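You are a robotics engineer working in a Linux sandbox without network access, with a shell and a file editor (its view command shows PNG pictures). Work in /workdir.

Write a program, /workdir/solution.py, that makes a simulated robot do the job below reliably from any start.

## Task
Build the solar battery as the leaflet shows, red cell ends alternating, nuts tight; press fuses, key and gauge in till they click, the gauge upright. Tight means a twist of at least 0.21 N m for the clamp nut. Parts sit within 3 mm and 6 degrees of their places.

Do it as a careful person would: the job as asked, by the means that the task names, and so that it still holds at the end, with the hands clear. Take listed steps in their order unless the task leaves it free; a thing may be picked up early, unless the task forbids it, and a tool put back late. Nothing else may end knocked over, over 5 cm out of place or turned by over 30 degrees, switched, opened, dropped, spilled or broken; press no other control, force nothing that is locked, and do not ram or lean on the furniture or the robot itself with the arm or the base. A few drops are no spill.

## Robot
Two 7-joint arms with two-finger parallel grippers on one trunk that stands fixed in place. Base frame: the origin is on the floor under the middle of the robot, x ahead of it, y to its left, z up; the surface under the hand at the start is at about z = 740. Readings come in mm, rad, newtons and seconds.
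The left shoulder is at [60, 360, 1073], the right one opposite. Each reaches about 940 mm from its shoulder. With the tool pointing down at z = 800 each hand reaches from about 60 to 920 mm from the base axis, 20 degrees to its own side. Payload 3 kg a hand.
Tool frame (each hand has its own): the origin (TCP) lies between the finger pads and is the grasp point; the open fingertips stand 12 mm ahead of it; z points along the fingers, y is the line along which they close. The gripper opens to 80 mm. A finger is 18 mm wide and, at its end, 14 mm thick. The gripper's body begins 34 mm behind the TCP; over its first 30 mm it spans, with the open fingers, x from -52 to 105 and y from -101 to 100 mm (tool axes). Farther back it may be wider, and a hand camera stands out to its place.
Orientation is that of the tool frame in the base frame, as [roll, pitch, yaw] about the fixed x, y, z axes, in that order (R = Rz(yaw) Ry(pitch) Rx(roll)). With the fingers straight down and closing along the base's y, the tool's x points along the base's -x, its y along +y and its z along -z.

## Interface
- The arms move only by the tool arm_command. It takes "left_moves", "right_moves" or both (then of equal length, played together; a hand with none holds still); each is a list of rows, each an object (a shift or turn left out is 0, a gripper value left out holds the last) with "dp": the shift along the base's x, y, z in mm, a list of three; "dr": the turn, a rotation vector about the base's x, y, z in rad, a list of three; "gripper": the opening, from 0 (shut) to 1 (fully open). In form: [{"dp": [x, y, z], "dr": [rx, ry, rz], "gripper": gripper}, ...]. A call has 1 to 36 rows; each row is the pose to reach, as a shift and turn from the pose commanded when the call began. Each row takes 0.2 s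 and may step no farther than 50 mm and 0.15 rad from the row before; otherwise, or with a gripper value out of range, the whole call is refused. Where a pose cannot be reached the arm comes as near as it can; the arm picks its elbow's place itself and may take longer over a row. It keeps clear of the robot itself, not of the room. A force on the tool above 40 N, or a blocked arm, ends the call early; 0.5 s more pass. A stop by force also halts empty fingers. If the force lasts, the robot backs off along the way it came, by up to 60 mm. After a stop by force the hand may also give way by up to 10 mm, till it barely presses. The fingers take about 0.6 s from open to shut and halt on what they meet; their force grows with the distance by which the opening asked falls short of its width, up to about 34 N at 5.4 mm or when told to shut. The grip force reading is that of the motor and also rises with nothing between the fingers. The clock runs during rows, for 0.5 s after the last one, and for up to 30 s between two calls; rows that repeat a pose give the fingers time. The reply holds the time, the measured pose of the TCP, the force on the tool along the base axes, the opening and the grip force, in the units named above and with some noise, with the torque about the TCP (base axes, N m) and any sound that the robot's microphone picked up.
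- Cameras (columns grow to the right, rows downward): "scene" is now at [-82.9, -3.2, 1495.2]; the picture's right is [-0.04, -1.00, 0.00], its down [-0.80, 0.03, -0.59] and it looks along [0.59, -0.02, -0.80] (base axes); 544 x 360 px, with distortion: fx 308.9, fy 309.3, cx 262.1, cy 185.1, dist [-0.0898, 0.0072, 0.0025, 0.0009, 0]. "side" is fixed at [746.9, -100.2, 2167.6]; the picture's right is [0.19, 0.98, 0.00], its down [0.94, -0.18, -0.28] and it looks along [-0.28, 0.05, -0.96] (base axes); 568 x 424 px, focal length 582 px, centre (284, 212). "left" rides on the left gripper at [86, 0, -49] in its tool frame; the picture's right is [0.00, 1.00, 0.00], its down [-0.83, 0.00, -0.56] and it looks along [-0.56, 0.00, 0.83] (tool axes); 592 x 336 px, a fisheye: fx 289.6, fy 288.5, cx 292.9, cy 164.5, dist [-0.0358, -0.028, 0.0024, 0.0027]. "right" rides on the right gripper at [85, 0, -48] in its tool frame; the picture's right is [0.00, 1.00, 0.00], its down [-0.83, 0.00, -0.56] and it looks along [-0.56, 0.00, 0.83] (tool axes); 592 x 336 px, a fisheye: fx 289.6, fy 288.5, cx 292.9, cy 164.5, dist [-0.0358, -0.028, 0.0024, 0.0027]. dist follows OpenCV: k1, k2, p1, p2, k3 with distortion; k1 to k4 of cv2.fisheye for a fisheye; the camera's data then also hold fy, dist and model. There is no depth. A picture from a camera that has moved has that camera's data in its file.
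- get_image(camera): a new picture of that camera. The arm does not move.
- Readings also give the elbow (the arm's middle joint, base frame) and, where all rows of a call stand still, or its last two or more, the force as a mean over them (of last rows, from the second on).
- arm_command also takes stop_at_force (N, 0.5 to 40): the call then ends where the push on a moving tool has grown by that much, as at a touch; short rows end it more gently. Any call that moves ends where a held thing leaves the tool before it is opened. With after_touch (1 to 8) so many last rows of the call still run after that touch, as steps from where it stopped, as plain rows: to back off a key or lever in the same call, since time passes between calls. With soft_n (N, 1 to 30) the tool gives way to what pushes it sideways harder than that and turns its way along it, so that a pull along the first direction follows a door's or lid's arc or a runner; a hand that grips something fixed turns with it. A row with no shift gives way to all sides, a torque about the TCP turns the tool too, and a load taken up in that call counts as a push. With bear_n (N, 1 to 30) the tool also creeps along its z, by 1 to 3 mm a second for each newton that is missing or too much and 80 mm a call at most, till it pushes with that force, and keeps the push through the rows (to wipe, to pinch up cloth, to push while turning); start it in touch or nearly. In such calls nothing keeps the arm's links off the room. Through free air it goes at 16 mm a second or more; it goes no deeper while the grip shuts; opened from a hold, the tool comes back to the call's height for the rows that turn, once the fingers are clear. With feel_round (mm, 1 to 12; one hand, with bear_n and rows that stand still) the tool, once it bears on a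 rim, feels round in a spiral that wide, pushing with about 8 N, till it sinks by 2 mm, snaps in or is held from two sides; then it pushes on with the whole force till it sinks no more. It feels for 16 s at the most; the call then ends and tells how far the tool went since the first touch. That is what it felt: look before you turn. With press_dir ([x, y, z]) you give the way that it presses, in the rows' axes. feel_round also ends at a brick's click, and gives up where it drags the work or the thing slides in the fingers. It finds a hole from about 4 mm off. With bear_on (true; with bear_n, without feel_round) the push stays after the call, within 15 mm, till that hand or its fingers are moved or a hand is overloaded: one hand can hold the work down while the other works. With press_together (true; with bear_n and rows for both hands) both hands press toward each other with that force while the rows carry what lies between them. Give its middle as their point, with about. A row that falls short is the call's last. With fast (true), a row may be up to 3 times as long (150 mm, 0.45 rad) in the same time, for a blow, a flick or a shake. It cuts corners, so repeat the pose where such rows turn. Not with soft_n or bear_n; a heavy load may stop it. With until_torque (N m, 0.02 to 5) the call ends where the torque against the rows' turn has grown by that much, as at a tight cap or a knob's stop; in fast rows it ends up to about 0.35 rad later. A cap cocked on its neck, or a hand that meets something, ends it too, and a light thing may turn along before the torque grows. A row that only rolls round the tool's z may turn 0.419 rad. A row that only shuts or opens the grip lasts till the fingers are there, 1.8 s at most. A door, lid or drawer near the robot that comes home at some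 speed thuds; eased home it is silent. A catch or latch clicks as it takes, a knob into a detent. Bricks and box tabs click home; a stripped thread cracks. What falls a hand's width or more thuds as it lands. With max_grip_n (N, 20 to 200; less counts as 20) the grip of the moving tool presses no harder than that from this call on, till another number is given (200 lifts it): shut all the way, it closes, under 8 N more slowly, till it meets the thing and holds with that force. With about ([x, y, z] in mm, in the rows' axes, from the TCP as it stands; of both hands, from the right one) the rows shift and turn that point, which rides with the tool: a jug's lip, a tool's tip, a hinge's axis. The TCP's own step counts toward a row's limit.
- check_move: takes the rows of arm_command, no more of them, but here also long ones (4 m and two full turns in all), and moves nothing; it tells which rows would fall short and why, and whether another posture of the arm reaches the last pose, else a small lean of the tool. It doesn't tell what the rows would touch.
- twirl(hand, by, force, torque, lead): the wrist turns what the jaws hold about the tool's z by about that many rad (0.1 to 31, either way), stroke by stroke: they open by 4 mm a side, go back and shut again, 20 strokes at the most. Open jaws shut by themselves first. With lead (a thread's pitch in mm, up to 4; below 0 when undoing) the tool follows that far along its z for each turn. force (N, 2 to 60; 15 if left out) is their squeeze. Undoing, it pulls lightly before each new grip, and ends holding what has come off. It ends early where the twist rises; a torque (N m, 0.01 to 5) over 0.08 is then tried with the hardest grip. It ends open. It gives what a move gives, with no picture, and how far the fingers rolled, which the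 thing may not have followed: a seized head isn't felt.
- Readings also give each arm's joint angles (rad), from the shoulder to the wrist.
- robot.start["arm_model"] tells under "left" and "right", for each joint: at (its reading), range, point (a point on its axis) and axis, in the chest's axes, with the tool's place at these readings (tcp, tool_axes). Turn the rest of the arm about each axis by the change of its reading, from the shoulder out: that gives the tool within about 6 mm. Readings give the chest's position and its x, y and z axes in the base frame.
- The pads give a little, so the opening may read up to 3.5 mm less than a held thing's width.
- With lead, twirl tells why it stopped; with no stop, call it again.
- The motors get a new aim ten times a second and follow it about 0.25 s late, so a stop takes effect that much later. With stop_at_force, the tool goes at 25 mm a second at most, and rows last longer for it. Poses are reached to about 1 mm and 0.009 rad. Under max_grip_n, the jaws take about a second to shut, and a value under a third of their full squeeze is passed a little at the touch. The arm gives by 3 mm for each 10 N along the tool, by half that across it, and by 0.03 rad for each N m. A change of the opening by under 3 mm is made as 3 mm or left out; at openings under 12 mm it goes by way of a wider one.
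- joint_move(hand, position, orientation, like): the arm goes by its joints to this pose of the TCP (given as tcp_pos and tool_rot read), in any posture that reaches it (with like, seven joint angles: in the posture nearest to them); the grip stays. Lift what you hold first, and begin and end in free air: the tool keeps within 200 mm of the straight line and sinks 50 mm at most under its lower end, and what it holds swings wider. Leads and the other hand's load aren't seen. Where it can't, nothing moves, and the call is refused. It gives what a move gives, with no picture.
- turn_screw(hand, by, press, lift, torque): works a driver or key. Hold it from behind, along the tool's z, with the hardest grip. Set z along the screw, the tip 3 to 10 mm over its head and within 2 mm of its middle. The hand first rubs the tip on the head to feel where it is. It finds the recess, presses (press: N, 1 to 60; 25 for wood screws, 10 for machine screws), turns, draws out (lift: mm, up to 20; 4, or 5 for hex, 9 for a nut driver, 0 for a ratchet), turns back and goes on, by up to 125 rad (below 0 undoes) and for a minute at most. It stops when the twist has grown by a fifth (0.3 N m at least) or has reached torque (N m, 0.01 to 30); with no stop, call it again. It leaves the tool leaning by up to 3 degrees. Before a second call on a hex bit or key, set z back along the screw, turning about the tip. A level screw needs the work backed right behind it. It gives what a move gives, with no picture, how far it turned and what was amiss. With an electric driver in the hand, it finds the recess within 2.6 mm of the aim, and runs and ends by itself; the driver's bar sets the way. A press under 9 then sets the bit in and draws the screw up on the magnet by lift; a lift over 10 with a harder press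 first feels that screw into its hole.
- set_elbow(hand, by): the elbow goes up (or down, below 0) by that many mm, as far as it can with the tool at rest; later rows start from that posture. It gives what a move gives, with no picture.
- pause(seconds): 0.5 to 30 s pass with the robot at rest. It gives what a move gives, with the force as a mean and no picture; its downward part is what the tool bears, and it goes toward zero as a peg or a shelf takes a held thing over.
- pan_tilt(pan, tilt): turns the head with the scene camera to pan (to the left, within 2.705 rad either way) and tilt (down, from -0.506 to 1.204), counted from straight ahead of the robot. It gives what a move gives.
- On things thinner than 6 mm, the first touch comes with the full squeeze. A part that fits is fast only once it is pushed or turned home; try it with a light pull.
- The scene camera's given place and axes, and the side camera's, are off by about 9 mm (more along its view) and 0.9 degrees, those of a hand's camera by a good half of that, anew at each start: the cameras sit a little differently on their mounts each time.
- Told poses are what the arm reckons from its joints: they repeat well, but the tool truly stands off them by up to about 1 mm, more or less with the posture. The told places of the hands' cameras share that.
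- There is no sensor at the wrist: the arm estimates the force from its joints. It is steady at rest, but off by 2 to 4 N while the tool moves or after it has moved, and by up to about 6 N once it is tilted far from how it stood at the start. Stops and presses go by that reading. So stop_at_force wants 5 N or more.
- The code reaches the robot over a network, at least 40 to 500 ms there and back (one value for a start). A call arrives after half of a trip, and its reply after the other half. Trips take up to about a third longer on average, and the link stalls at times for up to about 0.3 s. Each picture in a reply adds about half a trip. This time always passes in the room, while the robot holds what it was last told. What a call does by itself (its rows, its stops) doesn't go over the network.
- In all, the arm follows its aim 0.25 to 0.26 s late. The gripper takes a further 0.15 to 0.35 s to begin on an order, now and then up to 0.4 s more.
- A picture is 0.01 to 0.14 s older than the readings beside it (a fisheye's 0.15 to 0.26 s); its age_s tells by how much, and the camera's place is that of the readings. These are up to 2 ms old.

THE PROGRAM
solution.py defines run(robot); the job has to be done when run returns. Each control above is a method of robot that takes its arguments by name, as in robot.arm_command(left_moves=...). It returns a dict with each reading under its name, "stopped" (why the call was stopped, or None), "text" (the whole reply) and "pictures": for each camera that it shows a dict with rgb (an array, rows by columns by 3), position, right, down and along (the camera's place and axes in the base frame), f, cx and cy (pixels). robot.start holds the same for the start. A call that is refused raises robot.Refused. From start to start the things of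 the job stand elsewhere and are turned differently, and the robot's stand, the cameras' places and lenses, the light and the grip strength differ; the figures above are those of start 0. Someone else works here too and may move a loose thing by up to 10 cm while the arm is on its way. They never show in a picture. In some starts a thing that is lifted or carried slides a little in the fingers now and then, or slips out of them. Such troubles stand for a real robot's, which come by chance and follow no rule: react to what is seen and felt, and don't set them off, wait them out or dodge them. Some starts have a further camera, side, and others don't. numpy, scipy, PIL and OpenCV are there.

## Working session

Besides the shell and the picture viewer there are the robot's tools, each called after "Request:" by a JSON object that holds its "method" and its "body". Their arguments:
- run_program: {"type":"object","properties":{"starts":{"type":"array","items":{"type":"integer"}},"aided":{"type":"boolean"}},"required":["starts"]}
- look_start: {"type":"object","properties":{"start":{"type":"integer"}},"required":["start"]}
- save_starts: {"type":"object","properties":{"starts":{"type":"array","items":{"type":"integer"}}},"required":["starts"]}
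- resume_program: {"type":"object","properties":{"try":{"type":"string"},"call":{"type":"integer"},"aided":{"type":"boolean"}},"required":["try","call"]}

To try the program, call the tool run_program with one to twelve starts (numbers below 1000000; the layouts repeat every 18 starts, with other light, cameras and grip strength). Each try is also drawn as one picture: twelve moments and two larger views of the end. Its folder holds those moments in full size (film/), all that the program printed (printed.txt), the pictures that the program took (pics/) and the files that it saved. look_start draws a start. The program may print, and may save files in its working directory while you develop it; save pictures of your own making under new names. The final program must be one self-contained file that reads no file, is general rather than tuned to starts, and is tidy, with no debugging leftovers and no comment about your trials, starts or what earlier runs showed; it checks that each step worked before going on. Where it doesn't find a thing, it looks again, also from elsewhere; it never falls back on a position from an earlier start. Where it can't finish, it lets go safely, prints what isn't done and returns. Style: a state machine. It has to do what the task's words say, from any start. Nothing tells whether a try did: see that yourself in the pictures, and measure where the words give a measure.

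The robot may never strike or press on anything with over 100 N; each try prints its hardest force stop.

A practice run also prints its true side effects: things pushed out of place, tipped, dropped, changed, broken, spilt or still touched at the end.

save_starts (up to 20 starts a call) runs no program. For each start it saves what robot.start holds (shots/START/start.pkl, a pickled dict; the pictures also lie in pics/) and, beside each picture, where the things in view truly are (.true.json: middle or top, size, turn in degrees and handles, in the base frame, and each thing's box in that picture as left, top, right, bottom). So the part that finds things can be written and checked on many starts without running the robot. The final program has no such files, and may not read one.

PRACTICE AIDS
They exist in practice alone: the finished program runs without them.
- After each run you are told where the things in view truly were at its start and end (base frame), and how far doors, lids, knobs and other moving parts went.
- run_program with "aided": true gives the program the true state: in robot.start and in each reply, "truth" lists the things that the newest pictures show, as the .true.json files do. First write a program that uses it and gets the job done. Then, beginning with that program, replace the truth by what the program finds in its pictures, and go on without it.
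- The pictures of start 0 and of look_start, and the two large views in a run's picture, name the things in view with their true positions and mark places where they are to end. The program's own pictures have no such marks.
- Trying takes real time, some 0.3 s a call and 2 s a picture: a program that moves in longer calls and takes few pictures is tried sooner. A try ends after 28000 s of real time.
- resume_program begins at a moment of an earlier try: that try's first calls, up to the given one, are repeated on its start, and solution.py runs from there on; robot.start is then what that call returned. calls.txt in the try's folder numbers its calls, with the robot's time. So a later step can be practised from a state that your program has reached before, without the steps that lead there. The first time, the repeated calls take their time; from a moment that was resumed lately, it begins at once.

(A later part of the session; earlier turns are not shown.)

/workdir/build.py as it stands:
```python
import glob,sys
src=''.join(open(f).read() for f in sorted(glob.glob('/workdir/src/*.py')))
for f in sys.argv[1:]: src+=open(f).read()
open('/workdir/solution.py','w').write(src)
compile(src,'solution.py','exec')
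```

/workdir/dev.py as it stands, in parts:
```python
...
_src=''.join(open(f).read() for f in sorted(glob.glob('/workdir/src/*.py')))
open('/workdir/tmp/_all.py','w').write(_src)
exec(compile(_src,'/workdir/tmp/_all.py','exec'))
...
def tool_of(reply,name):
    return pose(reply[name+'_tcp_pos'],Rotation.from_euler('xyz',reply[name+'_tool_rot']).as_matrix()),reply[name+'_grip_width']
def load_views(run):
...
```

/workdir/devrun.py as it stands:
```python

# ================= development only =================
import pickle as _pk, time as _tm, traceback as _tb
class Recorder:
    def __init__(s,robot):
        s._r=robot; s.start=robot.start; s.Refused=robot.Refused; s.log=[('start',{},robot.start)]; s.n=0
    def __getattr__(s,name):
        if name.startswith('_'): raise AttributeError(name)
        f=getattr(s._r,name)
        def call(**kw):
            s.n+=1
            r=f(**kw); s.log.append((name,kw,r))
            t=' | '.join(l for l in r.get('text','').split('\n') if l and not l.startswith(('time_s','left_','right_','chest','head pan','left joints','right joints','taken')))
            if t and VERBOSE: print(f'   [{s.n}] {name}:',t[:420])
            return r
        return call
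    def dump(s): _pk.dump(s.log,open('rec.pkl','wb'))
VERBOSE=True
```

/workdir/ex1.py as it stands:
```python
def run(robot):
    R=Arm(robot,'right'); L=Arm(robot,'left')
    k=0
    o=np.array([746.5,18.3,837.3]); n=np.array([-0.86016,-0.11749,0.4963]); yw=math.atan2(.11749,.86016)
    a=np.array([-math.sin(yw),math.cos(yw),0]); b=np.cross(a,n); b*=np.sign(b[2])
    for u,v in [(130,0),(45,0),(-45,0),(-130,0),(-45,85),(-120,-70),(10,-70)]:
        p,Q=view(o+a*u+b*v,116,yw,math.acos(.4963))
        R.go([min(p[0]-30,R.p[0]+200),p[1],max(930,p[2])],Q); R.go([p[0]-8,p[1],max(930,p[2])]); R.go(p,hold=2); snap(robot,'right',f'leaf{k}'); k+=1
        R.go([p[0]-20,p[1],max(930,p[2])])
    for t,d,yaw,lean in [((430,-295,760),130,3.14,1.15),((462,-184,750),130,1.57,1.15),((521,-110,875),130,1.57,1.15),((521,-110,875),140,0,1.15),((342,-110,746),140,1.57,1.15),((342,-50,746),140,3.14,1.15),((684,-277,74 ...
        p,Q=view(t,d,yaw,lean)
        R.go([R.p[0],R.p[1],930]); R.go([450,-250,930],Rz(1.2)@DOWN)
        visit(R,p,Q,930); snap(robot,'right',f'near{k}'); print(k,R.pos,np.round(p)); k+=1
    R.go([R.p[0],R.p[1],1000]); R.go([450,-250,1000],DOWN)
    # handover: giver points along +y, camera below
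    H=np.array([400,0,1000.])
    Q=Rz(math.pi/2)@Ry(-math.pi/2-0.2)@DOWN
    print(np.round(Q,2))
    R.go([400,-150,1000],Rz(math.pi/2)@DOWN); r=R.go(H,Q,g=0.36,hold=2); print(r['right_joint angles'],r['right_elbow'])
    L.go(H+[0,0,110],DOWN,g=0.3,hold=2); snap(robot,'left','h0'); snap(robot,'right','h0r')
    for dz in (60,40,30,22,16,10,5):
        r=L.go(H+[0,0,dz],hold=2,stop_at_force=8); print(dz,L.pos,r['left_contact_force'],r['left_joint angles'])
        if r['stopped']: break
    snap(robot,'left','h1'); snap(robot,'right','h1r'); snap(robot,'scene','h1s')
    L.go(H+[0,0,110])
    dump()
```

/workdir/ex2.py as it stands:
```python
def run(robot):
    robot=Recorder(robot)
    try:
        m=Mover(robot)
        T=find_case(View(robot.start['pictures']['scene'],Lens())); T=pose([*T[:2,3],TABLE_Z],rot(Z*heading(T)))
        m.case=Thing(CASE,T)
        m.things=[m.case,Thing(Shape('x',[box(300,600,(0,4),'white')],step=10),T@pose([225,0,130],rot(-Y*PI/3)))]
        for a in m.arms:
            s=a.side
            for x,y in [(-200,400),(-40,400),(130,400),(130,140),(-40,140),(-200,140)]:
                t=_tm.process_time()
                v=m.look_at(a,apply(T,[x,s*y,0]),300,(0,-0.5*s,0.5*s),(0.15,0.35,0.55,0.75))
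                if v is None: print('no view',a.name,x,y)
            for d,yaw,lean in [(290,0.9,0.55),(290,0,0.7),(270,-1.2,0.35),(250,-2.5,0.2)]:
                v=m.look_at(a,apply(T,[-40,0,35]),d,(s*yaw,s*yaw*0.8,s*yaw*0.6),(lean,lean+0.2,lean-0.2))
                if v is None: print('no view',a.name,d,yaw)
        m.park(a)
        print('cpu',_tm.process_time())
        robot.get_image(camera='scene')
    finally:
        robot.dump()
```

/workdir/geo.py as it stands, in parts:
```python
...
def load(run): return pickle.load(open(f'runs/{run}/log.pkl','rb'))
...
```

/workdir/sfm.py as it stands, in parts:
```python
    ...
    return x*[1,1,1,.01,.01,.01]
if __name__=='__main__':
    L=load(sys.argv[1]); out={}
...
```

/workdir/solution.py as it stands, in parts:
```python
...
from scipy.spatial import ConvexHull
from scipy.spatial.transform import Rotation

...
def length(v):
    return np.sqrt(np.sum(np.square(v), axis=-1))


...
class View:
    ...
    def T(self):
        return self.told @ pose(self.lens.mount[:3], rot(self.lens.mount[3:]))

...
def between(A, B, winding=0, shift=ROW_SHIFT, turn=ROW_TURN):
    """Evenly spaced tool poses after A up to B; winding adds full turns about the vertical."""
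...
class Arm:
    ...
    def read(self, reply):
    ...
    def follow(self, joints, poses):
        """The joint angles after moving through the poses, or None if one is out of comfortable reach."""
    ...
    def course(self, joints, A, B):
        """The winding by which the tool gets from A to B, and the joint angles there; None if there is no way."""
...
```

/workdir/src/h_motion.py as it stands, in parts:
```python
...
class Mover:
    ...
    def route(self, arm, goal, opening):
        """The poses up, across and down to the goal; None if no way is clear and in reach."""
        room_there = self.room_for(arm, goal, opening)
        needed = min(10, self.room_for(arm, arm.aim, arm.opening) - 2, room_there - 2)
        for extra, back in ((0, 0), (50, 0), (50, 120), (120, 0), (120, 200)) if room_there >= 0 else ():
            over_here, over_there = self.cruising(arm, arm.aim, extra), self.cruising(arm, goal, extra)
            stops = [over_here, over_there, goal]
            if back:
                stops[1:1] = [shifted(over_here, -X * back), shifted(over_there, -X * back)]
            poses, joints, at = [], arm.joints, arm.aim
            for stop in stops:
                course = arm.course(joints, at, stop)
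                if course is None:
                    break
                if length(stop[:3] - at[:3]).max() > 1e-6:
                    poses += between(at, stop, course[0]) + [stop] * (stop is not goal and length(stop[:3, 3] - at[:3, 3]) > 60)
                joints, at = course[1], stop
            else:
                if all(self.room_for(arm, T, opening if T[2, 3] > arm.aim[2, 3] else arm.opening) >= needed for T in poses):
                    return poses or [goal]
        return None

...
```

Request:
{"method": "run_program", "body": {"starts": [3,4,5,6,7,8]}}

```text
start 3: the program crashed; ended at 0 s after 0 calls; force stops 0; side effects: none; picture: runs/007_start3/film.png
truly, at the start (base frame, mm): battery cell middle [656.0, 310.0, 798.0], turned 113.0 degrees; battery cell middle [346.0, 537.0, 798.0], turned -90.0 degrees; battery cell middle [764.0, 524.0, 798.0], turned -136.0 degrees; battery cell middle [685.0, 582.0, 798.0], turned -41.0 degrees; insulating plate middle [502.0, 383.0, 782.0], turned -63.0 degrees; copper link middle [524.0, -260.0, 749.0], turned -67.0 degrees; insulating plate middle [522.0, 343.0, 782.0], turned -63.0 degrees; copper link middle [416.0, -378.0, 749.0], turned -3.0 degrees; insulating plate middle [543.0, 303.0, 782.0], turned -63.0 degrees; copper link middle [554.0, -402.0, 749.0], turned -29.0 degrees; red terminal middle [397.0, -90.0, 761.0], turned 81.0 degrees; black terminal middle [413.0, 25.0, 761.0], turned 129.0 degrees; pressure plate middle [356.0, 196.0, 746.0], turned 93.0 degrees; clamp nut middle [688.0, -208.0, 748.0], turned -122.0 degrees; clamp nut middle [612.0, -328.0, 748.0], turned -113.0 degrees; red fuse middle [507.0, -170.0, 744.0], turned 112.0 degrees
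truly, at the end (base frame, mm): battery cell middle [656.0, 310.0, 798.0], turned 113.0 degrees; battery cell middle [346.0, 537.0, 798.0], turned -90.0 degrees; battery cell middle [764.0, 524.0, 798.0], turned -136.0 degrees; battery cell middle [685.0, 582.0, 798.0], turned -41.0 degrees; insulating plate middle [502.0, 383.0, 782.0], turned -63.0 degrees; copper link middle [524.0, -260.0, 749.0], turned -67.0 degrees; insulating plate middle [522.0, 343.0, 782.0], turned -63.0 degrees; copper link middle [416.0, -378.0, 749.0], turned -3.0 degrees; insulating plate middle [543.0, 303.0, 782.0], turned -63.0 degrees; copper link middle [554.0, -402.0, 749.0], turned -29.0 degrees; red terminal middle [397.0, -90.0, 761.0], turned 81.0 degrees; black terminal middle [413.0, 25.0, 761.0], turned 129.0 degrees; pressure plate middle [356.0, 196.0, 746.0], turned 93.0 degrees; clamp nut middle [688.0, -208.0, 748.0], turned -122.0 degrees; clamp nut middle [612.0, -328.0, 748.0], turned -113.0 degrees; red fuse middle [507.0, -170.0, 744.0], turned 112.0 degrees
Traceback (most recent call last):
  File "solution.py", line 1120, in run
    v=m.look_at(a,apply(T,[x,s*y,0]),300,(0,-0.5*s,0.5*s),(0.15,0.35,0.55,0.75))
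  File "solution.py", line 1090, in look_at
    return self.look(arm) if self.go(arm, goals) else None
                             ~~~~~~~^^^^^^^^^^^^
  File "solution.py", line 1059, in go
    self.make_way(arm)
    ~~~~~~~~~~~~~^^^^^
  File "solution.py", line 1071, in make_way
    self.park(other)
    ~~~~~~~~~^^^^^^^
  File "solution.py", line 1076, in park
    poses = self.route(arm, pose([x, aside, z], rot(Z * yaw) @ DOWN), arm.opening)
  File "solution.py", line 1050, in route
    poses += between(at, stop, course[0]) + [stop] * (stop is not goal and length(stop[:3, 3] - at[:3, 3]) > 60)
                                            ~~~~~~~^~~~~~~~~~~~~~~~~~~~~~~~~~~~~~~~~~~~~~~~~~~~~~~~~~~~~~~~~~~~~
TypeError: can't multiply sequence by non-int of type 'numpy.bool'

start 4: the program crashed; ended at 0 s after 0 calls; force stops 0; side effects: none; picture: runs/007_start4/film.png
truly, at the start (base frame, mm): battery cell middle [756.0, 428.0, 798.0], turned 35.0 degrees; battery cell middle [664.0, 361.0, 798.0], turned -102.0 degrees; battery cell middle [655.0, 420.0, 798.0], turned -60.0 degrees; battery cell middle [715.0, 654.0, 798.0], turned -124.0 degrees; insulating plate middle [517.0, 508.0, 782.0], turned -105.0 degrees; copper link middle [510.0, -32.0, 749.0], turned -12.0 degrees; insulating plate middle [505.0, 464.0, 782.0], turned -105.0 degrees; copper link middle [496.0, -98.0, 749.0], turned 135.0 degrees; insulating plate middle [493.0, 421.0, 782.0], turned -105.0 degrees; copper link middle [505.0, -223.0, 749.0], turned 176.0 degrees; red terminal middle [489.0, -321.0, 761.0], turned 5.0 degrees; black terminal middle [365.0, 50.0, 761.0], turned -173.0 degrees; pressure plate middle [449.0, 139.0, 746.0], turned -94.0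 degrees; clamp nut middle [608.0, -299.0, 748.0], turned 180.0 degrees; clamp nut middle [432.0, -105.0, 748.0], turned 103.0 degrees; red fuse middle [560.0, -142.0, 744.0], turned 44.0 degrees
truly, at the end (base frame, mm): battery cell middle [756.0, 428.0, 798.0], turned 35.0 degrees; battery cell middle [664.0, 361.0, 798.0], turned -102.0 degrees; battery cell middle [655.0, 420.0, 798.0], turned -60.0 degrees; battery cell middle [715.0, 654.0, 798.0], turned -124.0 degrees; insulating plate middle [517.0, 508.0, 782.0], turned -105.0 degrees; copper link middle [510.0, -32.0, 749.0], turned -12.0 degrees; insulating plate middle [505.0, 464.0, 782.0], turned -105.0 degrees; copper link middle [496.0, -98.0, 749.0], turned 135.0 degrees; insulating plate middle [493.0, 421.0, 782.0], turned -105.0 degrees; copper link middle [505.0, -223.0, 749.0], turned 176.0 degrees; red terminal middle [489.0, -321.0, 761.0], turned 5.0 degrees; black terminal middle [365.0, 50.0, 761.0], turned -173.0 degrees; pressure plate middle [449.0, 139.0, 746.0], turned -94.0 degrees; clamp nut middle [608.0, -299.0, 748.0], turned 180.0 degrees; clamp nut middle [432.0, -105.0, 748.0], turned 103.0 degrees; red fuse middle [560.0, -142.0, 744.0], turned 44.0 degrees
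Traceback (most recent call last):
  File "solution.py", line 1120, in run
    v=m.look_at(a,apply(T,[x,s*y,0]),300,(0,-0.5*s,0.5*s),(0.15,0.35,0.55,0.75))
  File "solution.py", line 1090, in look_at
    return self.look(arm) if self.go(arm, goals) else None
                             ~~~~~~~^^^^^^^^^^^^
  File "solution.py", line 1059, in go
    self.make_way(arm)
    ~~~~~~~~~~~~~^^^^^
  File "solution.py", line 1071, in make_way
    self.park(other)
    ~~~~~~~~~^^^^^^^
  File "solution.py", line 1076, in park
    poses = self.route(arm, pose([x, aside, z], rot(Z * yaw) @ DOWN), arm.opening)
  File "solution.py", line 1050, in route
    poses += between(at, stop, course[0]) + [stop] * (stop is not goal and length(stop[:3, 3] - at[:3, 3]) > 60)
                                            ~~~~~~~^~~~~~~~~~~~~~~~~~~~~~~~~~~~~~~~~~~~~~~~~~~~~~~~~~~~~~~~~~~~~
TypeError: can't multiply sequence by non-int of type 'numpy.bool'

start 5: the program crashed; ended at 0 s after 0 calls; force stops 0; side effects: none; picture: runs/007_start5/film.png
truly, at the start (base frame, mm): battery cell middle [566.0, 379.0, 798.0], turned -122.0 degrees; battery cell middle [358.0, 354.0, 798.0], turned 60.0 degrees; battery cell middle [723.0, 554.0, 798.0], turned -124.0 degrees; battery cell middle [502.0, 548.0, 798.0], turned -58.0 degrees; insulating plate middle [449.0, 448.0, 782.0], turned -81.0 degrees; copper link middle [445.0, -217.0, 749.0], turned 111.0 degrees; insulating plate middle [455.0, 404.0, 782.0], turned -81.0 degrees; copper link middle [516.0, -324.0, 749.0], turned 128.0 degrees; insulating plate middle [462.0, 359.0, 782.0], turned -81.0 degrees; copper link middle [516.0, -133.0, 749.0], turned -130.0 degrees; red terminal middle [640.0, 103.0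, 761.0], turned -24.0 degrees; black terminal middle [528.0, -70.0, 761.0], turned -39.0 degrees; pressure plate middle [361.0, 139.0, 746.0], turned -102.0 degrees; clamp nut middle [333.0, -139.0, 748.0], turned -84.0 degrees; clamp nut middle [672.0, -201.0, 748.0], turned -23.0 degrees; red fuse middle [460.0, -65.0, 744.0], turned -31.0 degrees
truly, at the end (base frame, mm): battery cell middle [566.0, 379.0, 798.0], turned -122.0 degrees; battery cell middle [358.0, 354.0, 798.0], turned 60.0 degrees; battery cell middle [723.0, 554.0, 798.0], turned -124.0 degrees; battery cell middle [502.0, 548.0, 798.0], turned -58.0 degrees; insulating plate middle [449.0, 448.0, 782.0], turned -81.0 degrees; copper link middle [445.0, -217.0, 749.0], turned 111.0 degrees; insulating plate middle [455.0, 404.0, 782.0], turned -81.0 degrees; copper link middle [516.0, -324.0, 749.0], turned 128.0 degrees; insulating plate middle [462.0, 359.0, 782.0], turned -81.0 degrees; copper link middle [516.0, -133.0, 749.0], turned -130.0 degrees; red terminal middle [640.0, 103.0, 761.0], turned -24.0 degrees; black terminal middle [528.0, -70.0, 761.0], turned -39.0 degrees; pressure plate middle [361.0, 139.0, 746.0], turned -102.0 degrees; clamp nut middle [333.0, -139.0, 748.0], turned -84.0 degrees; clamp nut middle [672.0, -201.0, 748.0], turned -23.0 degrees; red fuse middle [460.0, -65.0, 744.0], turned -31.0 degrees
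Traceback (most recent call last):
  File "solution.py", line 1120, in run
    v=m.look_at(a,apply(T,[x,s*y,0]),300,(0,-0.5*s,0.5*s),(0.15,0.35,0.55,0.75))
  File "solution.py", line 1090, in look_at
    return self.look(arm) if self.go(arm, goals) else None
                             ~~~~~~~^^^^^^^^^^^^
  File "solution.py", line 1059, in go
    self.make_way(arm)
    ~~~~~~~~~~~~~^^^^^
  File "solution.py", line 1071, in make_way
    self.park(other)
    ~~~~~~~~~^^^^^^^
  File "solution.py", line 1076, in park
    poses = self.route(arm, pose([x, aside, z], rot(Z * yaw) @ DOWN), arm.opening)
  File "solution.py", line 1050, in route
    poses += between(at, stop, course[0]) + [stop] * (stop is not goal and length(stop[:3, 3] - at[:3, 3]) > 60)
                                            ~~~~~~~^~~~~~~~~~~~~~~~~~~~~~~~~~~~~~~~~~~~~~~~~~~~~~~~~~~~~~~~~~~~~
TypeError: can't multiply sequence by non-int of type 'numpy.bool'

start 6: the program crashed; ended at 0 s after 0 calls; force stops 0; side effects: none; picture: runs/007_start6/film.png
truly, at the start (base frame, mm): battery cell middle [651.0, 71.0, 798.0], turned -156.0 degrees; battery cell middle [437.0, 364.0, 798.0], turned 81.0 degrees; battery cell middle [405.0, 275.0, 798.0], turned 102.0 degrees; battery cell middle [623.0, 389.0, 798.0], turned 168.0 degrees; insulating plate middle [606.0, 290.0, 782.0], turned -112.0 degrees; copper link middle [354.0, -357.0, 749.0], turned 179.0 degrees; insulating plate middle [589.0, 248.0, 782.0], turned -112.0 degrees; copper link middle [523.0, -262.0, 749.0], turned 23.0 degrees; insulating plate middle [572.0, 207.0, 782.0], turned -112.0 degrees; copper link middle [792.0, -249.0, 749.0], turned -177.0 degrees; red terminal middle [580.0, -417.0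, 761.0], turned 65.0 degrees; black terminal middle [456.0, -358.0, 761.0], turned -145.0 degrees; pressure plate middle [388.0, 42.0, 746.0], turned -95.0 degrees; clamp nut middle [372.0, -300.0, 748.0], turned 51.0 degrees; clamp nut middle [714.0, -432.0, 748.0], turned -66.0 degrees; red fuse middle [522.0, -355.0, 744.0], turned 69.0 degrees
truly, at the end (base frame, mm): battery cell middle [651.0, 71.0, 798.0], turned -156.0 degrees; battery cell middle [437.0, 364.0, 798.0], turned 81.0 degrees; battery cell middle [405.0, 275.0, 798.0], turned 102.0 degrees; battery cell middle [623.0, 389.0, 798.0], turned 168.0 degrees; insulating plate middle [606.0, 290.0, 782.0], turned -112.0 degrees; copper link middle [354.0, -357.0, 749.0], turned 179.0 degrees; insulating plate middle [589.0, 248.0, 782.0], turned -112.0 degrees; copper link middle [523.0, -262.0, 749.0], turned 23.0 degrees; insulating plate middle [572.0, 207.0, 782.0], turned -112.0 degrees; copper link middle [792.0, -249.0, 749.0], turned -177.0 degrees; red terminal middle [580.0, -417.0, 761.0], turned 65.0 degrees; black terminal middle [456.0, -358.0, 761.0], turned -145.0 degrees; pressure plate middle [388.0, 42.0, 746.0], turned -95.0 degrees; clamp nut middle [372.0, -300.0, 748.0], turned 51.0 degrees; clamp nut middle [714.0, -432.0, 748.0], turned -66.0 degrees; red fuse middle [522.0, -355.0, 744.0], turned 69.0 degrees
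Traceback (most recent call last):
  File "solution.py", line 1120, in run
    v=m.look_at(a,apply(T,[x,s*y,0]),300,(0,-0.5*s,0.5*s),(0.15,0.35,0.55,0.75))
  File "solution.py", line 1090, in look_at
    return self.look(arm) if self.go(arm, goals) else None
                             ~~~~~~~^^^^^^^^^^^^
  File "solution.py", line 1059, in go
    self.make_way(arm)
    ~~~~~~~~~~~~~^^^^^
  File "solution.py", line 1071, in make_way
    self.park(other)
    ~~~~~~~~~^^^^^^^
  File "solution.py", line 1076, in park
    poses = self.route(arm, pose([x, aside, z], rot(Z * yaw) @ DOWN), arm.opening)
  File "solution.py", line 1050, in route
    poses += between(at, stop, course[0]) + [stop] * (stop is not goal and length(stop[:3, 3] - at[:3, 3]) > 60)
                                            ~~~~~~~^~~~~~~~~~~~~~~~~~~~~~~~~~~~~~~~~~~~~~~~~~~~~~~~~~~~~~~~~~~~~
TypeError: can't multiply sequence by non-int of type 'numpy.bool'

start 7: the program crashed; ended at 0 s after 0 calls; force stops 0; side effects: none; picture: runs/007_start7/film.png
truly, at the start (base frame, mm): battery cell middle [623.0, 106.0, 798.0], turned 167.0 degrees; battery cell middle [298.0, 224.0, 798.0], turned -26.0 degrees; battery cell middle [461.0, 492.0, 798.0], turned -63.0 degrees; battery cell middle [509.0, 204.0, 798.0], turned -51.0 degrees; insulating plate middle [393.0, 286.0, 782.0], turned -85.0 degrees; copper link middle [672.0, -250.0, 749.0], turned 61.0 degrees; insulating plate middle [397.0, 241.0, 782.0], turned -85.0 degrees; copper link middle [447.0, -199.0, 749.0], turned -28.0 degrees; insulating plate middle [402.0, 196.0, 782.0], turned -85.0 degrees; copper link middle [488.0, -266.0, 749.0], turned 59.0 degrees; red terminal middle [626.0, -208.0,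 761.0], turned -93.0 degrees; black terminal middle [357.0, -294.0, 761.0], turned 37.0 degrees; pressure plate middle [285.0, 35.0, 746.0], turned -90.0 degrees; clamp nut middle [402.0, -351.0, 748.0], turned -158.0 degrees; clamp nut middle [462.0, -408.0, 748.0], turned 114.0 degrees; red fuse middle [307.0, -143.0, 744.0], turned -88.0 degrees
truly, at the end (base frame, mm): battery cell middle [623.0, 106.0, 798.0], turned 167.0 degrees; battery cell middle [298.0, 224.0, 798.0], turned -26.0 degrees; battery cell middle [461.0, 492.0, 798.0], turned -63.0 degrees; battery cell middle [509.0, 204.0, 798.0], turned -51.0 degrees; insulating plate middle [393.0, 286.0, 782.0], turned -85.0 degrees; copper link middle [672.0, -250.0, 749.0], turned 61.0 degrees; insulating plate middle [397.0, 241.0, 782.0], turned -85.0 degrees; copper link middle [447.0, -199.0, 749.0], turned -28.0 degrees; insulating plate middle [402.0, 196.0, 782.0], turned -85.0 degrees; copper link middle [488.0, -266.0, 749.0], turned 59.0 degrees; red terminal middle [626.0, -208.0, 761.0], turned -93.0 degrees; black terminal middle [357.0, -294.0, 761.0], turned 37.0 degrees; pressure plate middle [285.0, 35.0, 746.0], turned -90.0 degrees; clamp nut middle [402.0, -351.0, 748.0], turned -158.0 degrees; clamp nut middle [462.0, -408.0, 748.0], turned 114.0 degrees; red fuse middle [307.0, -143.0, 744.0], turned -88.0 degrees
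Traceback (most recent call last):
  File "solution.py", line 1120, in run
    v=m.look_at(a,apply(T,[x,s*y,0]),300,(0,-0.5*s,0.5*s),(0.15,0.35,0.55,0.75))
  File "solution.py", line 1090, in look_at
    return self.look(arm) if self.go(arm, goals) else None
                             ~~~~~~~^^^^^^^^^^^^
  File "solution.py", line 1059, in go
    self.make_way(arm)
    ~~~~~~~~~~~~~^^^^^
  File "solution.py", line 1071, in make_way
    self.park(other)
    ~~~~~~~~~^^^^^^^
  File "solution.py", line 1076, in park
    poses = self.route(arm, pose([x, aside, z], rot(Z * yaw) @ DOWN), arm.opening)
  File "solution.py", line 1050, in route
    poses += between(at, stop, course[0]) + [stop] * (stop is not goal and length(stop[:3, 3] - at[:3, 3]) > 60)
                                            ~~~~~~~^~~~~~~~~~~~~~~~~~~~~~~~~~~~~~~~~~~~~~~~~~~~~~~~~~~~~~~~~~~~~
TypeError: can't multiply sequence by non-int of type 'numpy.bool'

start 8: the program crashed; ended at 0 s after 0 calls; force stops 0; side effects: none; picture: runs/007_start8/film.png
truly, at the start (base frame, mm): battery cell middle [679.0, 59.0, 798.0], turned -175.0 degrees; battery cell middle [552.0, 315.0, 798.0], turned 86.0 degrees; battery cell middle [326.0, 391.0, 798.0], turned 67.0 degrees; battery cell middle [638.0, 536.0, 798.0], turned -97.0 degrees; insulating plate middle [416.0, 481.0, 782.0], turned -80.0 degrees; copper link middle [431.0, -67.0, 749.0], turned -107.0 degrees; insulating plate middle [424.0, 437.0, 782.0], turned -80.0 degrees; copper link middle [759.0, -161.0, 749.0], turned 126.0 degrees; insulating plate middle [432.0, 393.0, 782.0], turned -80.0 degrees; copper link middle [388.0, -284.0, 749.0], turned -132.0 degrees; red terminal middle [386.0, -30.0,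 761.0], turned 26.0 degrees; black terminal middle [402.0, -212.0, 761.0], turned -10.0 degrees; pressure plate middle [345.0, 186.0, 746.0], turned -93.0 degrees; clamp nut middle [336.0, -33.0, 748.0], turned -94.0 degrees; clamp nut middle [434.0, -359.0, 748.0], turned 120.0 degrees; red fuse middle [449.0, -289.0, 744.0], turned -96.0 degrees
truly, at the end (base frame, mm): battery cell middle [679.0, 59.0, 798.0], turned -175.0 degrees; battery cell middle [552.0, 315.0, 798.0], turned 86.0 degrees; battery cell middle [326.0, 391.0, 798.0], turned 67.0 degrees; battery cell middle [638.0, 536.0, 798.0], turned -97.0 degrees; insulating plate middle [416.0, 481.0, 782.0], turned -80.0 degrees; copper link middle [431.0, -67.0, 749.0], turned -107.0 degrees; insulating plate middle [424.0, 437.0, 782.0], turned -80.0 degrees; copper link middle [759.0, -161.0, 749.0], turned 126.0 degrees; insulating plate middle [432.0, 393.0, 782.0], turned -80.0 degrees; copper link middle [388.0, -284.0, 749.0], turned -132.0 degrees; red terminal middle [386.0, -30.0, 761.0], turned 26.0 degrees; black terminal middle [402.0, -212.0, 761.0], turned -10.0 degrees; pressure plate middle [345.0, 186.0, 746.0], turned -93.0 degrees; clamp nut middle [336.0, -33.0, 748.0], turned -94.0 degrees; clamp nut middle [434.0, -359.0, 748.0], turned 120.0 degrees; red fuse middle [449.0, -289.0, 744.0], turned -96.0 degrees
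Traceback (most recent call last):
  File "solution.py", line 1120, in run
    v=m.look_at(a,apply(T,[x,s*y,0]),300,(0,-0.5*s,0.5*s),(0.15,0.35,0.55,0.75))
  File "solution.py", line 1090, in look_at
    return self.look(arm) if self.go(arm, goals) else None
                             ~~~~~~~^^^^^^^^^^^^
  File "solution.py", line 1059, in go
    self.make_way(arm)
    ~~~~~~~~~~~~~^^^^^
  File "solution.py", line 1071, in make_way
    self.park(other)
    ~~~~~~~~~^^^^^^^
  File "solution.py", line 1076, in park
    poses = self.route(arm, pose([x, aside, z], rot(Z * yaw) @ DOWN), arm.opening)
  File "solution.py", line 1050, in route
    poses += between(at, stop, course[0]) + [stop] * (stop is not goal and length(stop[:3, 3] - at[:3, 3]) > 60)
                                            ~~~~~~~^~~~~~~~~~~~~~~~~~~~~~~~~~~~~~~~~~~~~~~~~~~~~~~~~~~~~~~~~~~~~
TypeError: can't multiply sequence by non-int of type 'numpy.bool'
```

```bash
cd /workdir && python3 - <<'EOF'
p='/workdir/src/h_motion.py'; s=open(p).read()
s=s.replace('''                if length(stop[:3] - at[:3]).max() > 1e-6:
                    poses += between(at, stop, course[0]) + [stop] * (stop is not goal and length(stop[:3, 3] - at[:3, 3]) > 60)
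''','''                if not np.allclose(stop, at):
                    poses += between(at, stop, course[0])
                    if stop is not goal and length(stop[:3, 3] - at[:3, 3]) > 60:
                        poses.append(stop)
''')
open(p,'w').write(s)
EOF
cat > mock.py <<'EOF'
"""kinematic stand-in for the robot (smoke tests only)"""
import pickle,numpy as np,copy
class Mock:
    class Refused(Exception): pass
    def __init__(s,k,G):
        s.G=G; s.start=pickle.load(open(f'/workdir/shots/{k}/start.pkl','rb')); s.state={k:v for k,v in s.start.items() if k!='pictures'}
        s.arms={n:G['Arm'](s,n) for n in('left','right')}; s.rows=0; s.calls=0
    def reply(s): return dict(s.state,stopped=None,text='')
    def arm_command(s,**kw):
        G=s.G; s.calls+=1
        for n,a in s.arms.items():
            rows=kw.get(n+'_moves')
            if not rows: continue
            assert 1<=len(rows)<=36
            P=[G['pose'](a.T[:3,3]+r.get('dp',0),G['rot'](r.get('dr',[0,0,0]))@a.T[:3,:3]) for r in rows]
            for p,q in zip([a.T]+P,P):
                assert G['length'](p[:3,3]-q[:3,3])<=50.01 and G['length'](G['rotvec'](p@G['inv'](q)))<=0.1501,'row too long'
            j=a.follow(a.joints,P); s.rows+=len(rows)
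            if j is None: print('MOCK: out of reach',n,P[-1][:3,3])
            else: a.joints=j
            a.T=P[-1]
            s.state[n+'_tcp_pos']=a.T[:3,3].tolist(); s.state[n+'_tool_rot']=G['Rotation'].from_matrix(a.T[:3,:3]).as_euler('xyz').tolist(); s.state[n+'_joint angles']=a.joints.tolist()
            for r in rows:
                if 'gripper' in r: s.state[n+'_grip_width']=80*r['gripper']
        return s.reply()
    def get_image(s,camera): return {'pictures':{camera:s.start['pictures'][camera]},'text':''}
if __name__=='__main__':
    import sys,runpy,os
    G=runpy.run_path('/workdir/solution.py'); os.chdir('/workdir/tmp')
    for k in map(int,sys.argv[1:]):
        m=Mock(k,G); G['run'](m); print('start',k,'calls',m.calls,'rows',m.rows)
EOF
python3 build.py devrun.py ex2.py && python3 mock.py 0 4 8 12 16
```

```text
cpu 4.054612309
start 0 calls 23 rows 223
cpu 7.440875859
start 4 calls 23 rows 220
cpu 10.723236697
start 8 calls 23 rows 218
cpu 14.057880806
start 12 calls 23 rows 220
cpu 17.388065217
start 16 calls 23 rows 218
```

```bash
cd /workdir && sed -i "s/                if v is None: print('no view',a.name,d,yaw)/                if v is None: print('no view',a.name,d,yaw)\n                if d==290 and yaw==0 or d==270: robot.get_image(camera=a.name)/" ex2.py && python3 build.py devrun.py ex2.py && python3 mock.py 3
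```

```text
cpu 4.23025792
start 3 calls 23 rows 219
```

Request:
{"method": "run_program", "body": {"starts": [3,4,5,6,8,11,14,16]}}

```text
start 3: the program ran to its end; ended at 62 s after 48 calls; force stops 0; side effects: none; picture: runs/008_start3/film.png
truly, at the start (base frame, mm): battery cell middle [656.0, 310.0, 798.0], turned 113.0 degrees; battery cell middle [346.0, 537.0, 798.0], turned -90.0 degrees; battery cell middle [764.0, 524.0, 798.0], turned -136.0 degrees; battery cell middle [685.0, 582.0, 798.0], turned -41.0 degrees; insulating plate middle [502.0, 383.0, 782.0], turned -63.0 degrees; copper link middle [524.0, -260.0, 749.0], turned -67.0 degrees; insulating plate middle [522.0, 343.0, 782.0], turned -63.0 degrees; copper link middle [416.0, -378.0, 749.0], turned -3.0 degrees; insulating plate middle [543.0, 303.0, 782.0], turned -63.0 degrees; copper link middle [554.0, -402.0, 749.0], turned -29.0 degrees; red terminal middle [397.0, -90.0, 761.0], turned 81.0 degrees; black terminal middle [413.0, 25.0, 761.0], turned 129.0 degrees; pressure plate middle [356.0, 196.0, 746.0], turned 93.0 degrees; clamp nut middle [688.0, -208.0, 748.0], turned -122.0 degrees; clamp nut middle [612.0, -328.0, 748.0], turned -113.0 degrees; red fuse middle [507.0, -170.0, 744.0], turned 112.0 degrees
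truly, at the end (base frame, mm): battery cell middle [656.0, 310.0, 798.0], turned 113.0 degrees; battery cell middle [346.0, 537.0, 798.0], turned -90.0 degrees; battery cell middle [764.0, 524.0, 798.0], turned -136.0 degrees; battery cell middle [685.0, 582.0, 798.0], turned -41.0 degrees; insulating plate middle [502.0, 383.0, 782.0], turned -63.0 degrees; copper link middle [524.0, -260.0, 749.0], turned -67.0 degrees; insulating plate middle [522.0, 343.0, 782.0], turned -63.0 degrees; copper link middle [416.0, -378.0, 749.0], turned -3.0 degrees; insulating plate middle [543.0, 303.0, 782.0], turned -63.0 degrees; copper link middle [554.0, -402.0, 749.0], turned -29.0 degrees; red terminal middle [397.0, -90.0, 761.0], turned 81.0 degrees; black terminal middle [413.0, 25.0, 761.0], turned 129.0 degrees; pressure plate middle [356.0, 196.0, 746.0], turned 93.0 degrees; clamp nut middle [688.0, -208.0, 748.0], turned -122.0 degrees; clamp nut middle [612.0, -328.0, 748.0], turned -113.0 degrees; red fuse middle [507.0, -170.0, 744.0], turned 112.0 degrees
cpu 3.58008984

start 4: the program ran to its end; ended at 64 s after 48 calls; force stops 0; side effects: none; picture: runs/008_start4/film.png
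truly, at the start (base frame, mm): battery cell middle [756.0, 428.0, 798.0], turned 35.0 degrees; battery cell middle [664.0, 361.0, 798.0], turned -102.0 degrees; battery cell middle [655.0, 420.0, 798.0], turned -60.0 degrees; battery cell middle [715.0, 654.0, 798.0], turned -124.0 degrees; insulating plate middle [517.0, 508.0, 782.0], turned -105.0 degrees; copper link middle [510.0, -32.0, 749.0], turned -12.0 degrees; insulating plate middle [505.0, 464.0, 782.0], turned -105.0 degrees; copper link middle [496.0, -98.0, 749.0], turned 135.0 degrees; insulating plate middle [493.0, 421.0, 782.0], turned -105.0 degrees; copper link middle [505.0, -223.0, 749.0], turned 176.0 degrees; red terminal middle [489.0, -321.0, 761.0], turned 5.0 degrees; black terminal middle [365.0, 50.0, 761.0], turned -173.0 degrees; pressure plate middle [449.0, 139.0, 746.0], turned -94.0 degrees; clamp nut middle [608.0, -299.0, 748.0], turned 180.0 degrees; clamp nut middle [432.0, -105.0, 748.0], turned 103.0 degrees; red fuse middle [560.0, -142.0, 744.0], turned 44.0 degrees
truly, at the end (base frame, mm): battery cell middle [756.0, 428.0, 798.0], turned 35.0 degrees; battery cell middle [664.0, 361.0, 798.0], turned -102.0 degrees; battery cell middle [655.0, 420.0, 798.0], turned -60.0 degrees; battery cell middle [715.0, 654.0, 798.0], turned -124.0 degrees; insulating plate middle [517.0, 508.0, 782.0], turned -105.0 degrees; copper link middle [510.0, -32.0, 749.0], turned -12.0 degrees; insulating plate middle [505.0, 464.0, 782.0], turned -105.0 degrees; copper link middle [496.0, -98.0, 749.0], turned 135.0 degrees; insulating plate middle [493.0, 421.0, 782.0], turned -105.0 degrees; copper link middle [505.0, -223.0, 749.0], turned 176.0 degrees; red terminal middle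 [489.0, -321.0, 761.0], turned 5.0 degrees; black terminal middle [365.0, 50.0, 761.0], turned -173.0 degrees; pressure plate middle [449.0, 139.0, 746.0], turned -94.0 degrees; clamp nut middle [608.0, -299.0, 748.0], turned 180.0 degrees; clamp nut middle [432.0, -105.0, 748.0], turned 103.0 degrees; red fuse middle [560.0, -142.0, 744.0], turned 44.0 degrees
cpu 3.753295258

start 5: the program ran to its end; ended at 79 s after 48 calls; force stops 0; side effects: none; picture: runs/008_start5/film.png
truly, at the start (base frame, mm): battery cell middle [566.0, 379.0, 798.0], turned -122.0 degrees; battery cell middle [358.0, 354.0, 798.0], turned 60.0 degrees; battery cell middle [723.0, 554.0, 798.0], turned -124.0 degrees; battery cell middle [502.0, 548.0, 798.0], turned -58.0 degrees; insulating plate middle [449.0, 448.0, 782.0], turned -81.0 degrees; copper link middle [445.0, -217.0, 749.0], turned 111.0 degrees; insulating plate middle [455.0, 404.0, 782.0], turned -81.0 degrees; copper link middle [516.0, -324.0, 749.0], turned 128.0 degrees; insulating plate middle [462.0, 359.0, 782.0], turned -81.0 degrees; copper link middle [516.0, -133.0, 749.0], turned -130.0 degrees; red terminal middle [640.0, 103.0, 761.0], turned -24.0 degrees; black terminal middle [528.0, -70.0, 761.0], turned -39.0 degrees; pressure plate middle [361.0, 139.0, 746.0], turned -102.0 degrees; clamp nut middle [333.0, -139.0, 748.0], turned -84.0 degrees; clamp nut middle [672.0, -201.0, 748.0], turned -23.0 degrees; red fuse middle [460.0, -65.0, 744.0], turned -31.0 degrees
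truly, at the end (base frame, mm): battery cell middle [566.0, 379.0, 798.0], turned -122.0 degrees; battery cell middle [358.0, 354.0, 798.0], turned 60.0 degrees; battery cell middle [723.0, 554.0, 798.0], turned -124.0 degrees; battery cell middle [502.0, 548.0, 798.0], turned -58.0 degrees; insulating plate middle [449.0, 448.0, 782.0], turned -81.0 degrees; copper link middle [445.0, -217.0, 749.0], turned 111.0 degrees; insulating plate middle [455.0, 404.0, 782.0], turned -81.0 degrees; copper link middle [516.0, -324.0, 749.0], turned 128.0 degrees; insulating plate middle [462.0, 359.0, 782.0], turned -81.0 degrees; copper link middle [516.0, -133.0, 749.0], turned -130.0 degrees; red terminal middle [640.0, 103.0, 761.0], turned -24.0 degrees; black terminal middle [528.0, -70.0, 761.0], turned -39.0 degrees; pressure plate middle [361.0, 139.0, 746.0], turned -102.0 degrees; clamp nut middle [333.0, -139.0, 748.0], turned -84.0 degrees; clamp nut middle [672.0, -201.0, 748.0], turned -23.0 degrees; red fuse middle [460.0, -65.0, 744.0], turned -31.0 degrees
cpu 3.431015459

start 6: the program ran to its end; ended at 65 s after 48 calls; force stops 0; side effects: none; picture: runs/008_start6/film.png
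truly, at the start (base frame, mm): battery cell middle [651.0, 71.0, 798.0], turned -156.0 degrees; battery cell middle [437.0, 364.0, 798.0], turned 81.0 degrees; battery cell middle [405.0, 275.0, 798.0], turned 102.0 degrees; battery cell middle [623.0, 389.0, 798.0], turned 168.0 degrees; insulating plate middle [606.0, 290.0, 782.0], turned -112.0 degrees; copper link middle [354.0, -357.0, 749.0], turned 179.0 degrees; insulating plate middle [589.0, 248.0, 782.0], turned -112.0 degrees; copper link middle [523.0, -262.0, 749.0], turned 23.0 degrees; insulating plate middle [572.0, 207.0, 782.0], turned -112.0 degrees; copper link middle [792.0, -249.0, 749.0], turned -177.0 degrees; red terminal middle [580.0, -417.0, 761.0], turned 65.0 degrees; black terminal middle [456.0, -358.0, 761.0], turned -145.0 degrees; pressure plate middle [388.0, 42.0, 746.0], turned -95.0 degrees; clamp nut middle [372.0, -300.0, 748.0], turned 51.0 degrees; clamp nut middle [714.0, -432.0, 748.0], turned -66.0 degrees; red fuse middle [522.0, -355.0, 744.0], turned 69.0 degrees
truly, at the end (base frame, mm): battery cell middle [651.0, 71.0, 798.0], turned -156.0 degrees; battery cell middle [437.0, 364.0, 798.0], turned 81.0 degrees; battery cell middle [405.0, 275.0, 798.0], turned 102.0 degrees; battery cell middle [623.0, 389.0, 798.0], turned 168.0 degrees; insulating plate middle [606.0, 290.0, 782.0], turned -112.0 degrees; copper link middle [354.0, -357.0, 749.0], turned 179.0 degrees; insulating plate middle [589.0, 248.0, 782.0], turned -112.0 degrees; copper link middle [523.0, -262.0, 749.0], turned 23.0 degrees; insulating plate middle [572.0, 207.0, 782.0], turned -112.0 degrees; copper link middle [792.0, -249.0, 749.0], turned -177.0 degrees; red terminal middle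 [580.0, -417.0, 761.0], turned 65.0 degrees; black terminal middle [456.0, -358.0, 761.0], turned -145.0 degrees; pressure plate middle [388.0, 42.0, 746.0], turned -95.0 degrees; clamp nut middle [372.0, -300.0, 748.0], turned 51.0 degrees; clamp nut middle [714.0, -432.0, 748.0], turned -66.0 degrees; red fuse middle [522.0, -355.0, 744.0], turned 69.0 degrees
cpu 3.518223968

start 8: the program ran to its end; ended at 66 s after 48 calls; force stops 0; side effects: none; picture: runs/008_start8/film.png
truly, at the start (base frame, mm): battery cell middle [679.0, 59.0, 798.0], turned -175.0 degrees; battery cell middle [552.0, 315.0, 798.0], turned 86.0 degrees; battery cell middle [326.0, 391.0, 798.0], turned 67.0 degrees; battery cell middle [638.0, 536.0, 798.0], turned -97.0 degrees; insulating plate middle [416.0, 481.0, 782.0], turned -80.0 degrees; copper link middle [431.0, -67.0, 749.0], turned -107.0 degrees; insulating plate middle [424.0, 437.0, 782.0], turned -80.0 degrees; copper link middle [759.0, -161.0, 749.0], turned 126.0 degrees; insulating plate middle [432.0, 393.0, 782.0], turned -80.0 degrees; copper link middle [388.0, -284.0, 749.0], turned -132.0 degrees; red terminal middle [386.0, -30.0, 761.0], turned 26.0 degrees; black terminal middle [402.0, -212.0, 761.0], turned -10.0 degrees; pressure plate middle [345.0, 186.0, 746.0], turned -93.0 degrees; clamp nut middle [336.0, -33.0, 748.0], turned -94.0 degrees; clamp nut middle [434.0, -359.0, 748.0], turned 120.0 degrees; red fuse middle [449.0, -289.0, 744.0], turned -96.0 degrees
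truly, at the end (base frame, mm): battery cell middle [679.0, 59.0, 798.0], turned -175.0 degrees; battery cell middle [552.0, 315.0, 798.0], turned 86.0 degrees; battery cell middle [326.0, 391.0, 798.0], turned 67.0 degrees; battery cell middle [638.0, 536.0, 798.0], turned -97.0 degrees; insulating plate middle [416.0, 481.0, 782.0], turned -80.0 degrees; copper link middle [431.0, -67.0, 749.0], turned -107.0 degrees; insulating plate middle [424.0, 437.0, 782.0], turned -80.0 degrees; copper link middle [759.0, -161.0, 749.0], turned 126.0 degrees; insulating plate middle [432.0, 393.0, 782.0], turned -80.0 degrees; copper link middle [388.0, -284.0, 749.0], turned -132.0 degrees; red terminal middle [386.0, -30.0, 761.0], turned 26.0 degrees; black terminal middle [402.0, -212.0, 761.0], turned -10.0 degrees; pressure plate middle [345.0, 186.0, 746.0], turned -93.0 degrees; clamp nut middle [336.0, -33.0, 748.0], turned -94.0 degrees; clamp nut middle [434.0, -359.0, 748.0], turned 120.0 degrees; red fuse middle [449.0, -289.0, 744.0], turned -96.0 degrees
cpu 3.463032607

start 11: the program ran to its end; ended at 65 s after 48 calls; force stops 0; side effects: none; picture: runs/008_start11/film.png
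truly, at the start (base frame, mm): battery cell middle [627.0, 479.0, 798.0], turned -175.0 degrees; battery cell middle [369.0, 360.0, 798.0], turned 148.0 degrees; battery cell middle [445.0, 627.0, 798.0], turned 154.0 degrees; battery cell middle [614.0, 328.0, 798.0], turned 85.0 degrees; insulating plate middle [463.0, 523.0, 782.0], turned -90.0 degrees; copper link middle [337.0, -48.0, 749.0], turned 18.0 degrees; insulating plate middle [463.0, 478.0, 782.0], turned -90.0 degrees; copper link middle [452.0, -186.0, 749.0], turned -44.0 degrees; insulating plate middle [463.0, 433.0, 782.0], turned -90.0 degrees; copper link middle [269.0, -251.0, 749.0], turned -90.0 degrees; red terminal middle [434.0, -26.0, 761.0], turned -93.0 degrees; black terminal middle [424.0, -121.0, 761.0], turned -151.0 degrees; pressure plate middle [342.0, 128.0, 746.0], turned 92.0 degrees; clamp nut middle [509.0, -292.0, 748.0], turned -163.0 degrees; clamp nut middle [572.0, -281.0, 748.0], turned -43.0 degrees; red fuse middle [342.0, -124.0, 744.0], turned 176.0 degrees
truly, at the end (base frame, mm): battery cell middle [627.0, 479.0, 798.0], turned -175.0 degrees; battery cell middle [369.0, 360.0, 798.0], turned 148.0 degrees; battery cell middle [445.0, 627.0, 798.0], turned 154.0 degrees; battery cell middle [614.0, 328.0, 798.0], turned 85.0 degrees; insulating plate middle [463.0, 523.0, 782.0], turned -90.0 degrees; copper link middle [337.0, -48.0, 749.0], turned 18.0 degrees; insulating plate middle [463.0, 478.0, 782.0], turned -90.0 degrees; copper link middle [452.0, -186.0, 749.0], turned -44.0 degrees; insulating plate middle [463.0, 433.0, 782.0], turned -90.0 degrees; copper link middle [269.0, -251.0, 749.0], turned -90.0 degrees; red terminal middle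 [434.0, -26.0, 761.0], turned -93.0 degrees; black terminal middle [424.0, -121.0, 761.0], turned -151.0 degrees; pressure plate middle [342.0, 128.0, 746.0], turned 92.0 degrees; clamp nut middle [509.0, -292.0, 748.0], turned -163.0 degrees; clamp nut middle [572.0, -281.0, 748.0], turned -43.0 degrees; red fuse middle [342.0, -124.0, 744.0], turned 176.0 degrees
cpu 3.527147239

start 14: the program ran to its end; ended at 62 s after 48 calls; force stops 0; side effects: none; picture: runs/008_start14/film.png
truly, at the start (base frame, mm): battery cell middle [721.0, 144.0, 798.0], turned -21.0 degrees; battery cell middle [676.0, 328.0, 798.0], turned 146.0 degrees; battery cell middle [751.0, 418.0, 798.0], turned -63.0 degrees; battery cell middle [495.0, 467.0, 798.0], turned 59.0 degrees; insulating plate middle [495.0, 369.0, 782.0], turned -75.0 degrees; copper link middle [572.0, -187.0, 749.0], turned -149.0 degrees; insulating plate middle [507.0, 325.0, 782.0], turned -75.0 degrees; copper link middle [707.0, -317.0, 749.0], turned -26.0 degrees; insulating plate middle [519.0, 282.0, 782.0], turned -75.0 degrees; copper link middle [541.0, -98.0, 749.0], turned 113.0 degrees; red terminal middle [367.0, 98.0, 761.0], turned -91.0 degrees; black terminal middle [379.0, -325.0, 761.0], turned 152.0 degrees; pressure plate middle [427.0, 66.0, 746.0], turned -90.0 degrees; clamp nut middle [567.0, -251.0, 748.0], turned 23.0 degrees; clamp nut middle [470.0, -127.0, 748.0], turned 149.0 degrees; red fuse middle [517.0, -327.0, 744.0], turned 175.0 degrees
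truly, at the end (base frame, mm): battery cell middle [721.0, 144.0, 798.0], turned -21.0 degrees; battery cell middle [676.0, 328.0, 798.0], turned 146.0 degrees; battery cell middle [751.0, 418.0, 798.0], turned -63.0 degrees; battery cell middle [495.0, 467.0, 798.0], turned 59.0 degrees; insulating plate middle [495.0, 369.0, 782.0], turned -75.0 degrees; copper link middle [572.0, -187.0, 749.0], turned -149.0 degrees; insulating plate middle [507.0, 325.0, 782.0], turned -75.0 degrees; copper link middle [707.0, -317.0, 749.0], turned -26.0 degrees; insulating plate middle [519.0, 282.0, 782.0], turned -75.0 degrees; copper link middle [541.0, -98.0, 749.0], turned 113.0 degrees; red terminal middle [367.0, 98.0, 761.0], turned -91.0 degrees; black terminal middle [379.0, -325.0, 761.0], turned 152.0 degrees; pressure plate middle [427.0, 66.0, 746.0], turned -90.0 degrees; clamp nut middle [567.0, -251.0, 748.0], turned 23.0 degrees; clamp nut middle [470.0, -127.0, 748.0], turned 149.0 degrees; red fuse middle [517.0, -327.0, 744.0], turned 175.0 degrees
cpu 3.614362889

start 16: the program ran to its end; ended at 62 s after 48 calls; force stops 0; side effects: none; picture: runs/008_start16/film.png
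truly, at the start (base frame, mm): battery cell middle [856.0, 448.0, 798.0], turned 18.0 degrees; battery cell middle [661.0, 461.0, 798.0], turned 147.0 degrees; battery cell middle [674.0, 237.0, 798.0], turned -100.0 degrees; battery cell middle [690.0, 313.0, 798.0], turned 166.0 degrees; insulating plate middle [566.0, 349.0, 782.0], turned -94.0 degrees; copper link middle [510.0, -416.0, 749.0], turned 25.0 degrees; insulating plate middle [562.0, 304.0, 782.0], turned -94.0 degrees; copper link middle [587.0, -319.0, 749.0], turned 142.0 degrees; insulating plate middle [559.0, 259.0, 782.0], turned -94.0 degrees; copper link middle [495.0, -220.0, 749.0], turned 64.0 degrees; red terminal middle [760.0, -145.0, 761.0], turned 36.0 degrees; black terminal middle [635.0, -146.0, 761.0], turned -51.0 degrees; pressure plate middle [463.0, 317.0, 746.0], turned -85.0 degrees; clamp nut middle [684.0, -407.0, 748.0], turned 31.0 degrees; clamp nut middle [507.0, -344.0, 748.0], turned -51.0 degrees; red fuse middle [763.0, -20.0, 744.0], turned -48.0 degrees
truly, at the end (base frame, mm): battery cell middle [856.0, 448.0, 798.0], turned 18.0 degrees; battery cell middle [661.0, 461.0, 798.0], turned 147.0 degrees; battery cell middle [674.0, 237.0, 798.0], turned -100.0 degrees; battery cell middle [690.0, 313.0, 798.0], turned 166.0 degrees; insulating plate middle [566.0, 349.0, 782.0], turned -94.0 degrees; copper link middle [510.0, -416.0, 749.0], turned 25.0 degrees; insulating plate middle [562.0, 304.0, 782.0], turned -94.0 degrees; copper link middle [587.0, -319.0, 749.0], turned 142.0 degrees; insulating plate middle [559.0, 259.0, 782.0], turned -94.0 degrees; copper link middle [495.0, -220.0, 749.0], turned 64.0 degrees; red terminal middle [760.0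, -145.0, 761.0], turned 36.0 degrees; black terminal middle [635.0, -146.0, 761.0], turned -51.0 degrees; pressure plate middle [463.0, 317.0, 746.0], turned -85.0 degrees; clamp nut middle [684.0, -407.0, 748.0], turned 31.0 degrees; clamp nut middle [507.0, -344.0, 748.0], turned -51.0 degrees; red fuse middle [763.0, -20.0, 744.0], turned -48.0 degrees
cpu 3.53862236
```

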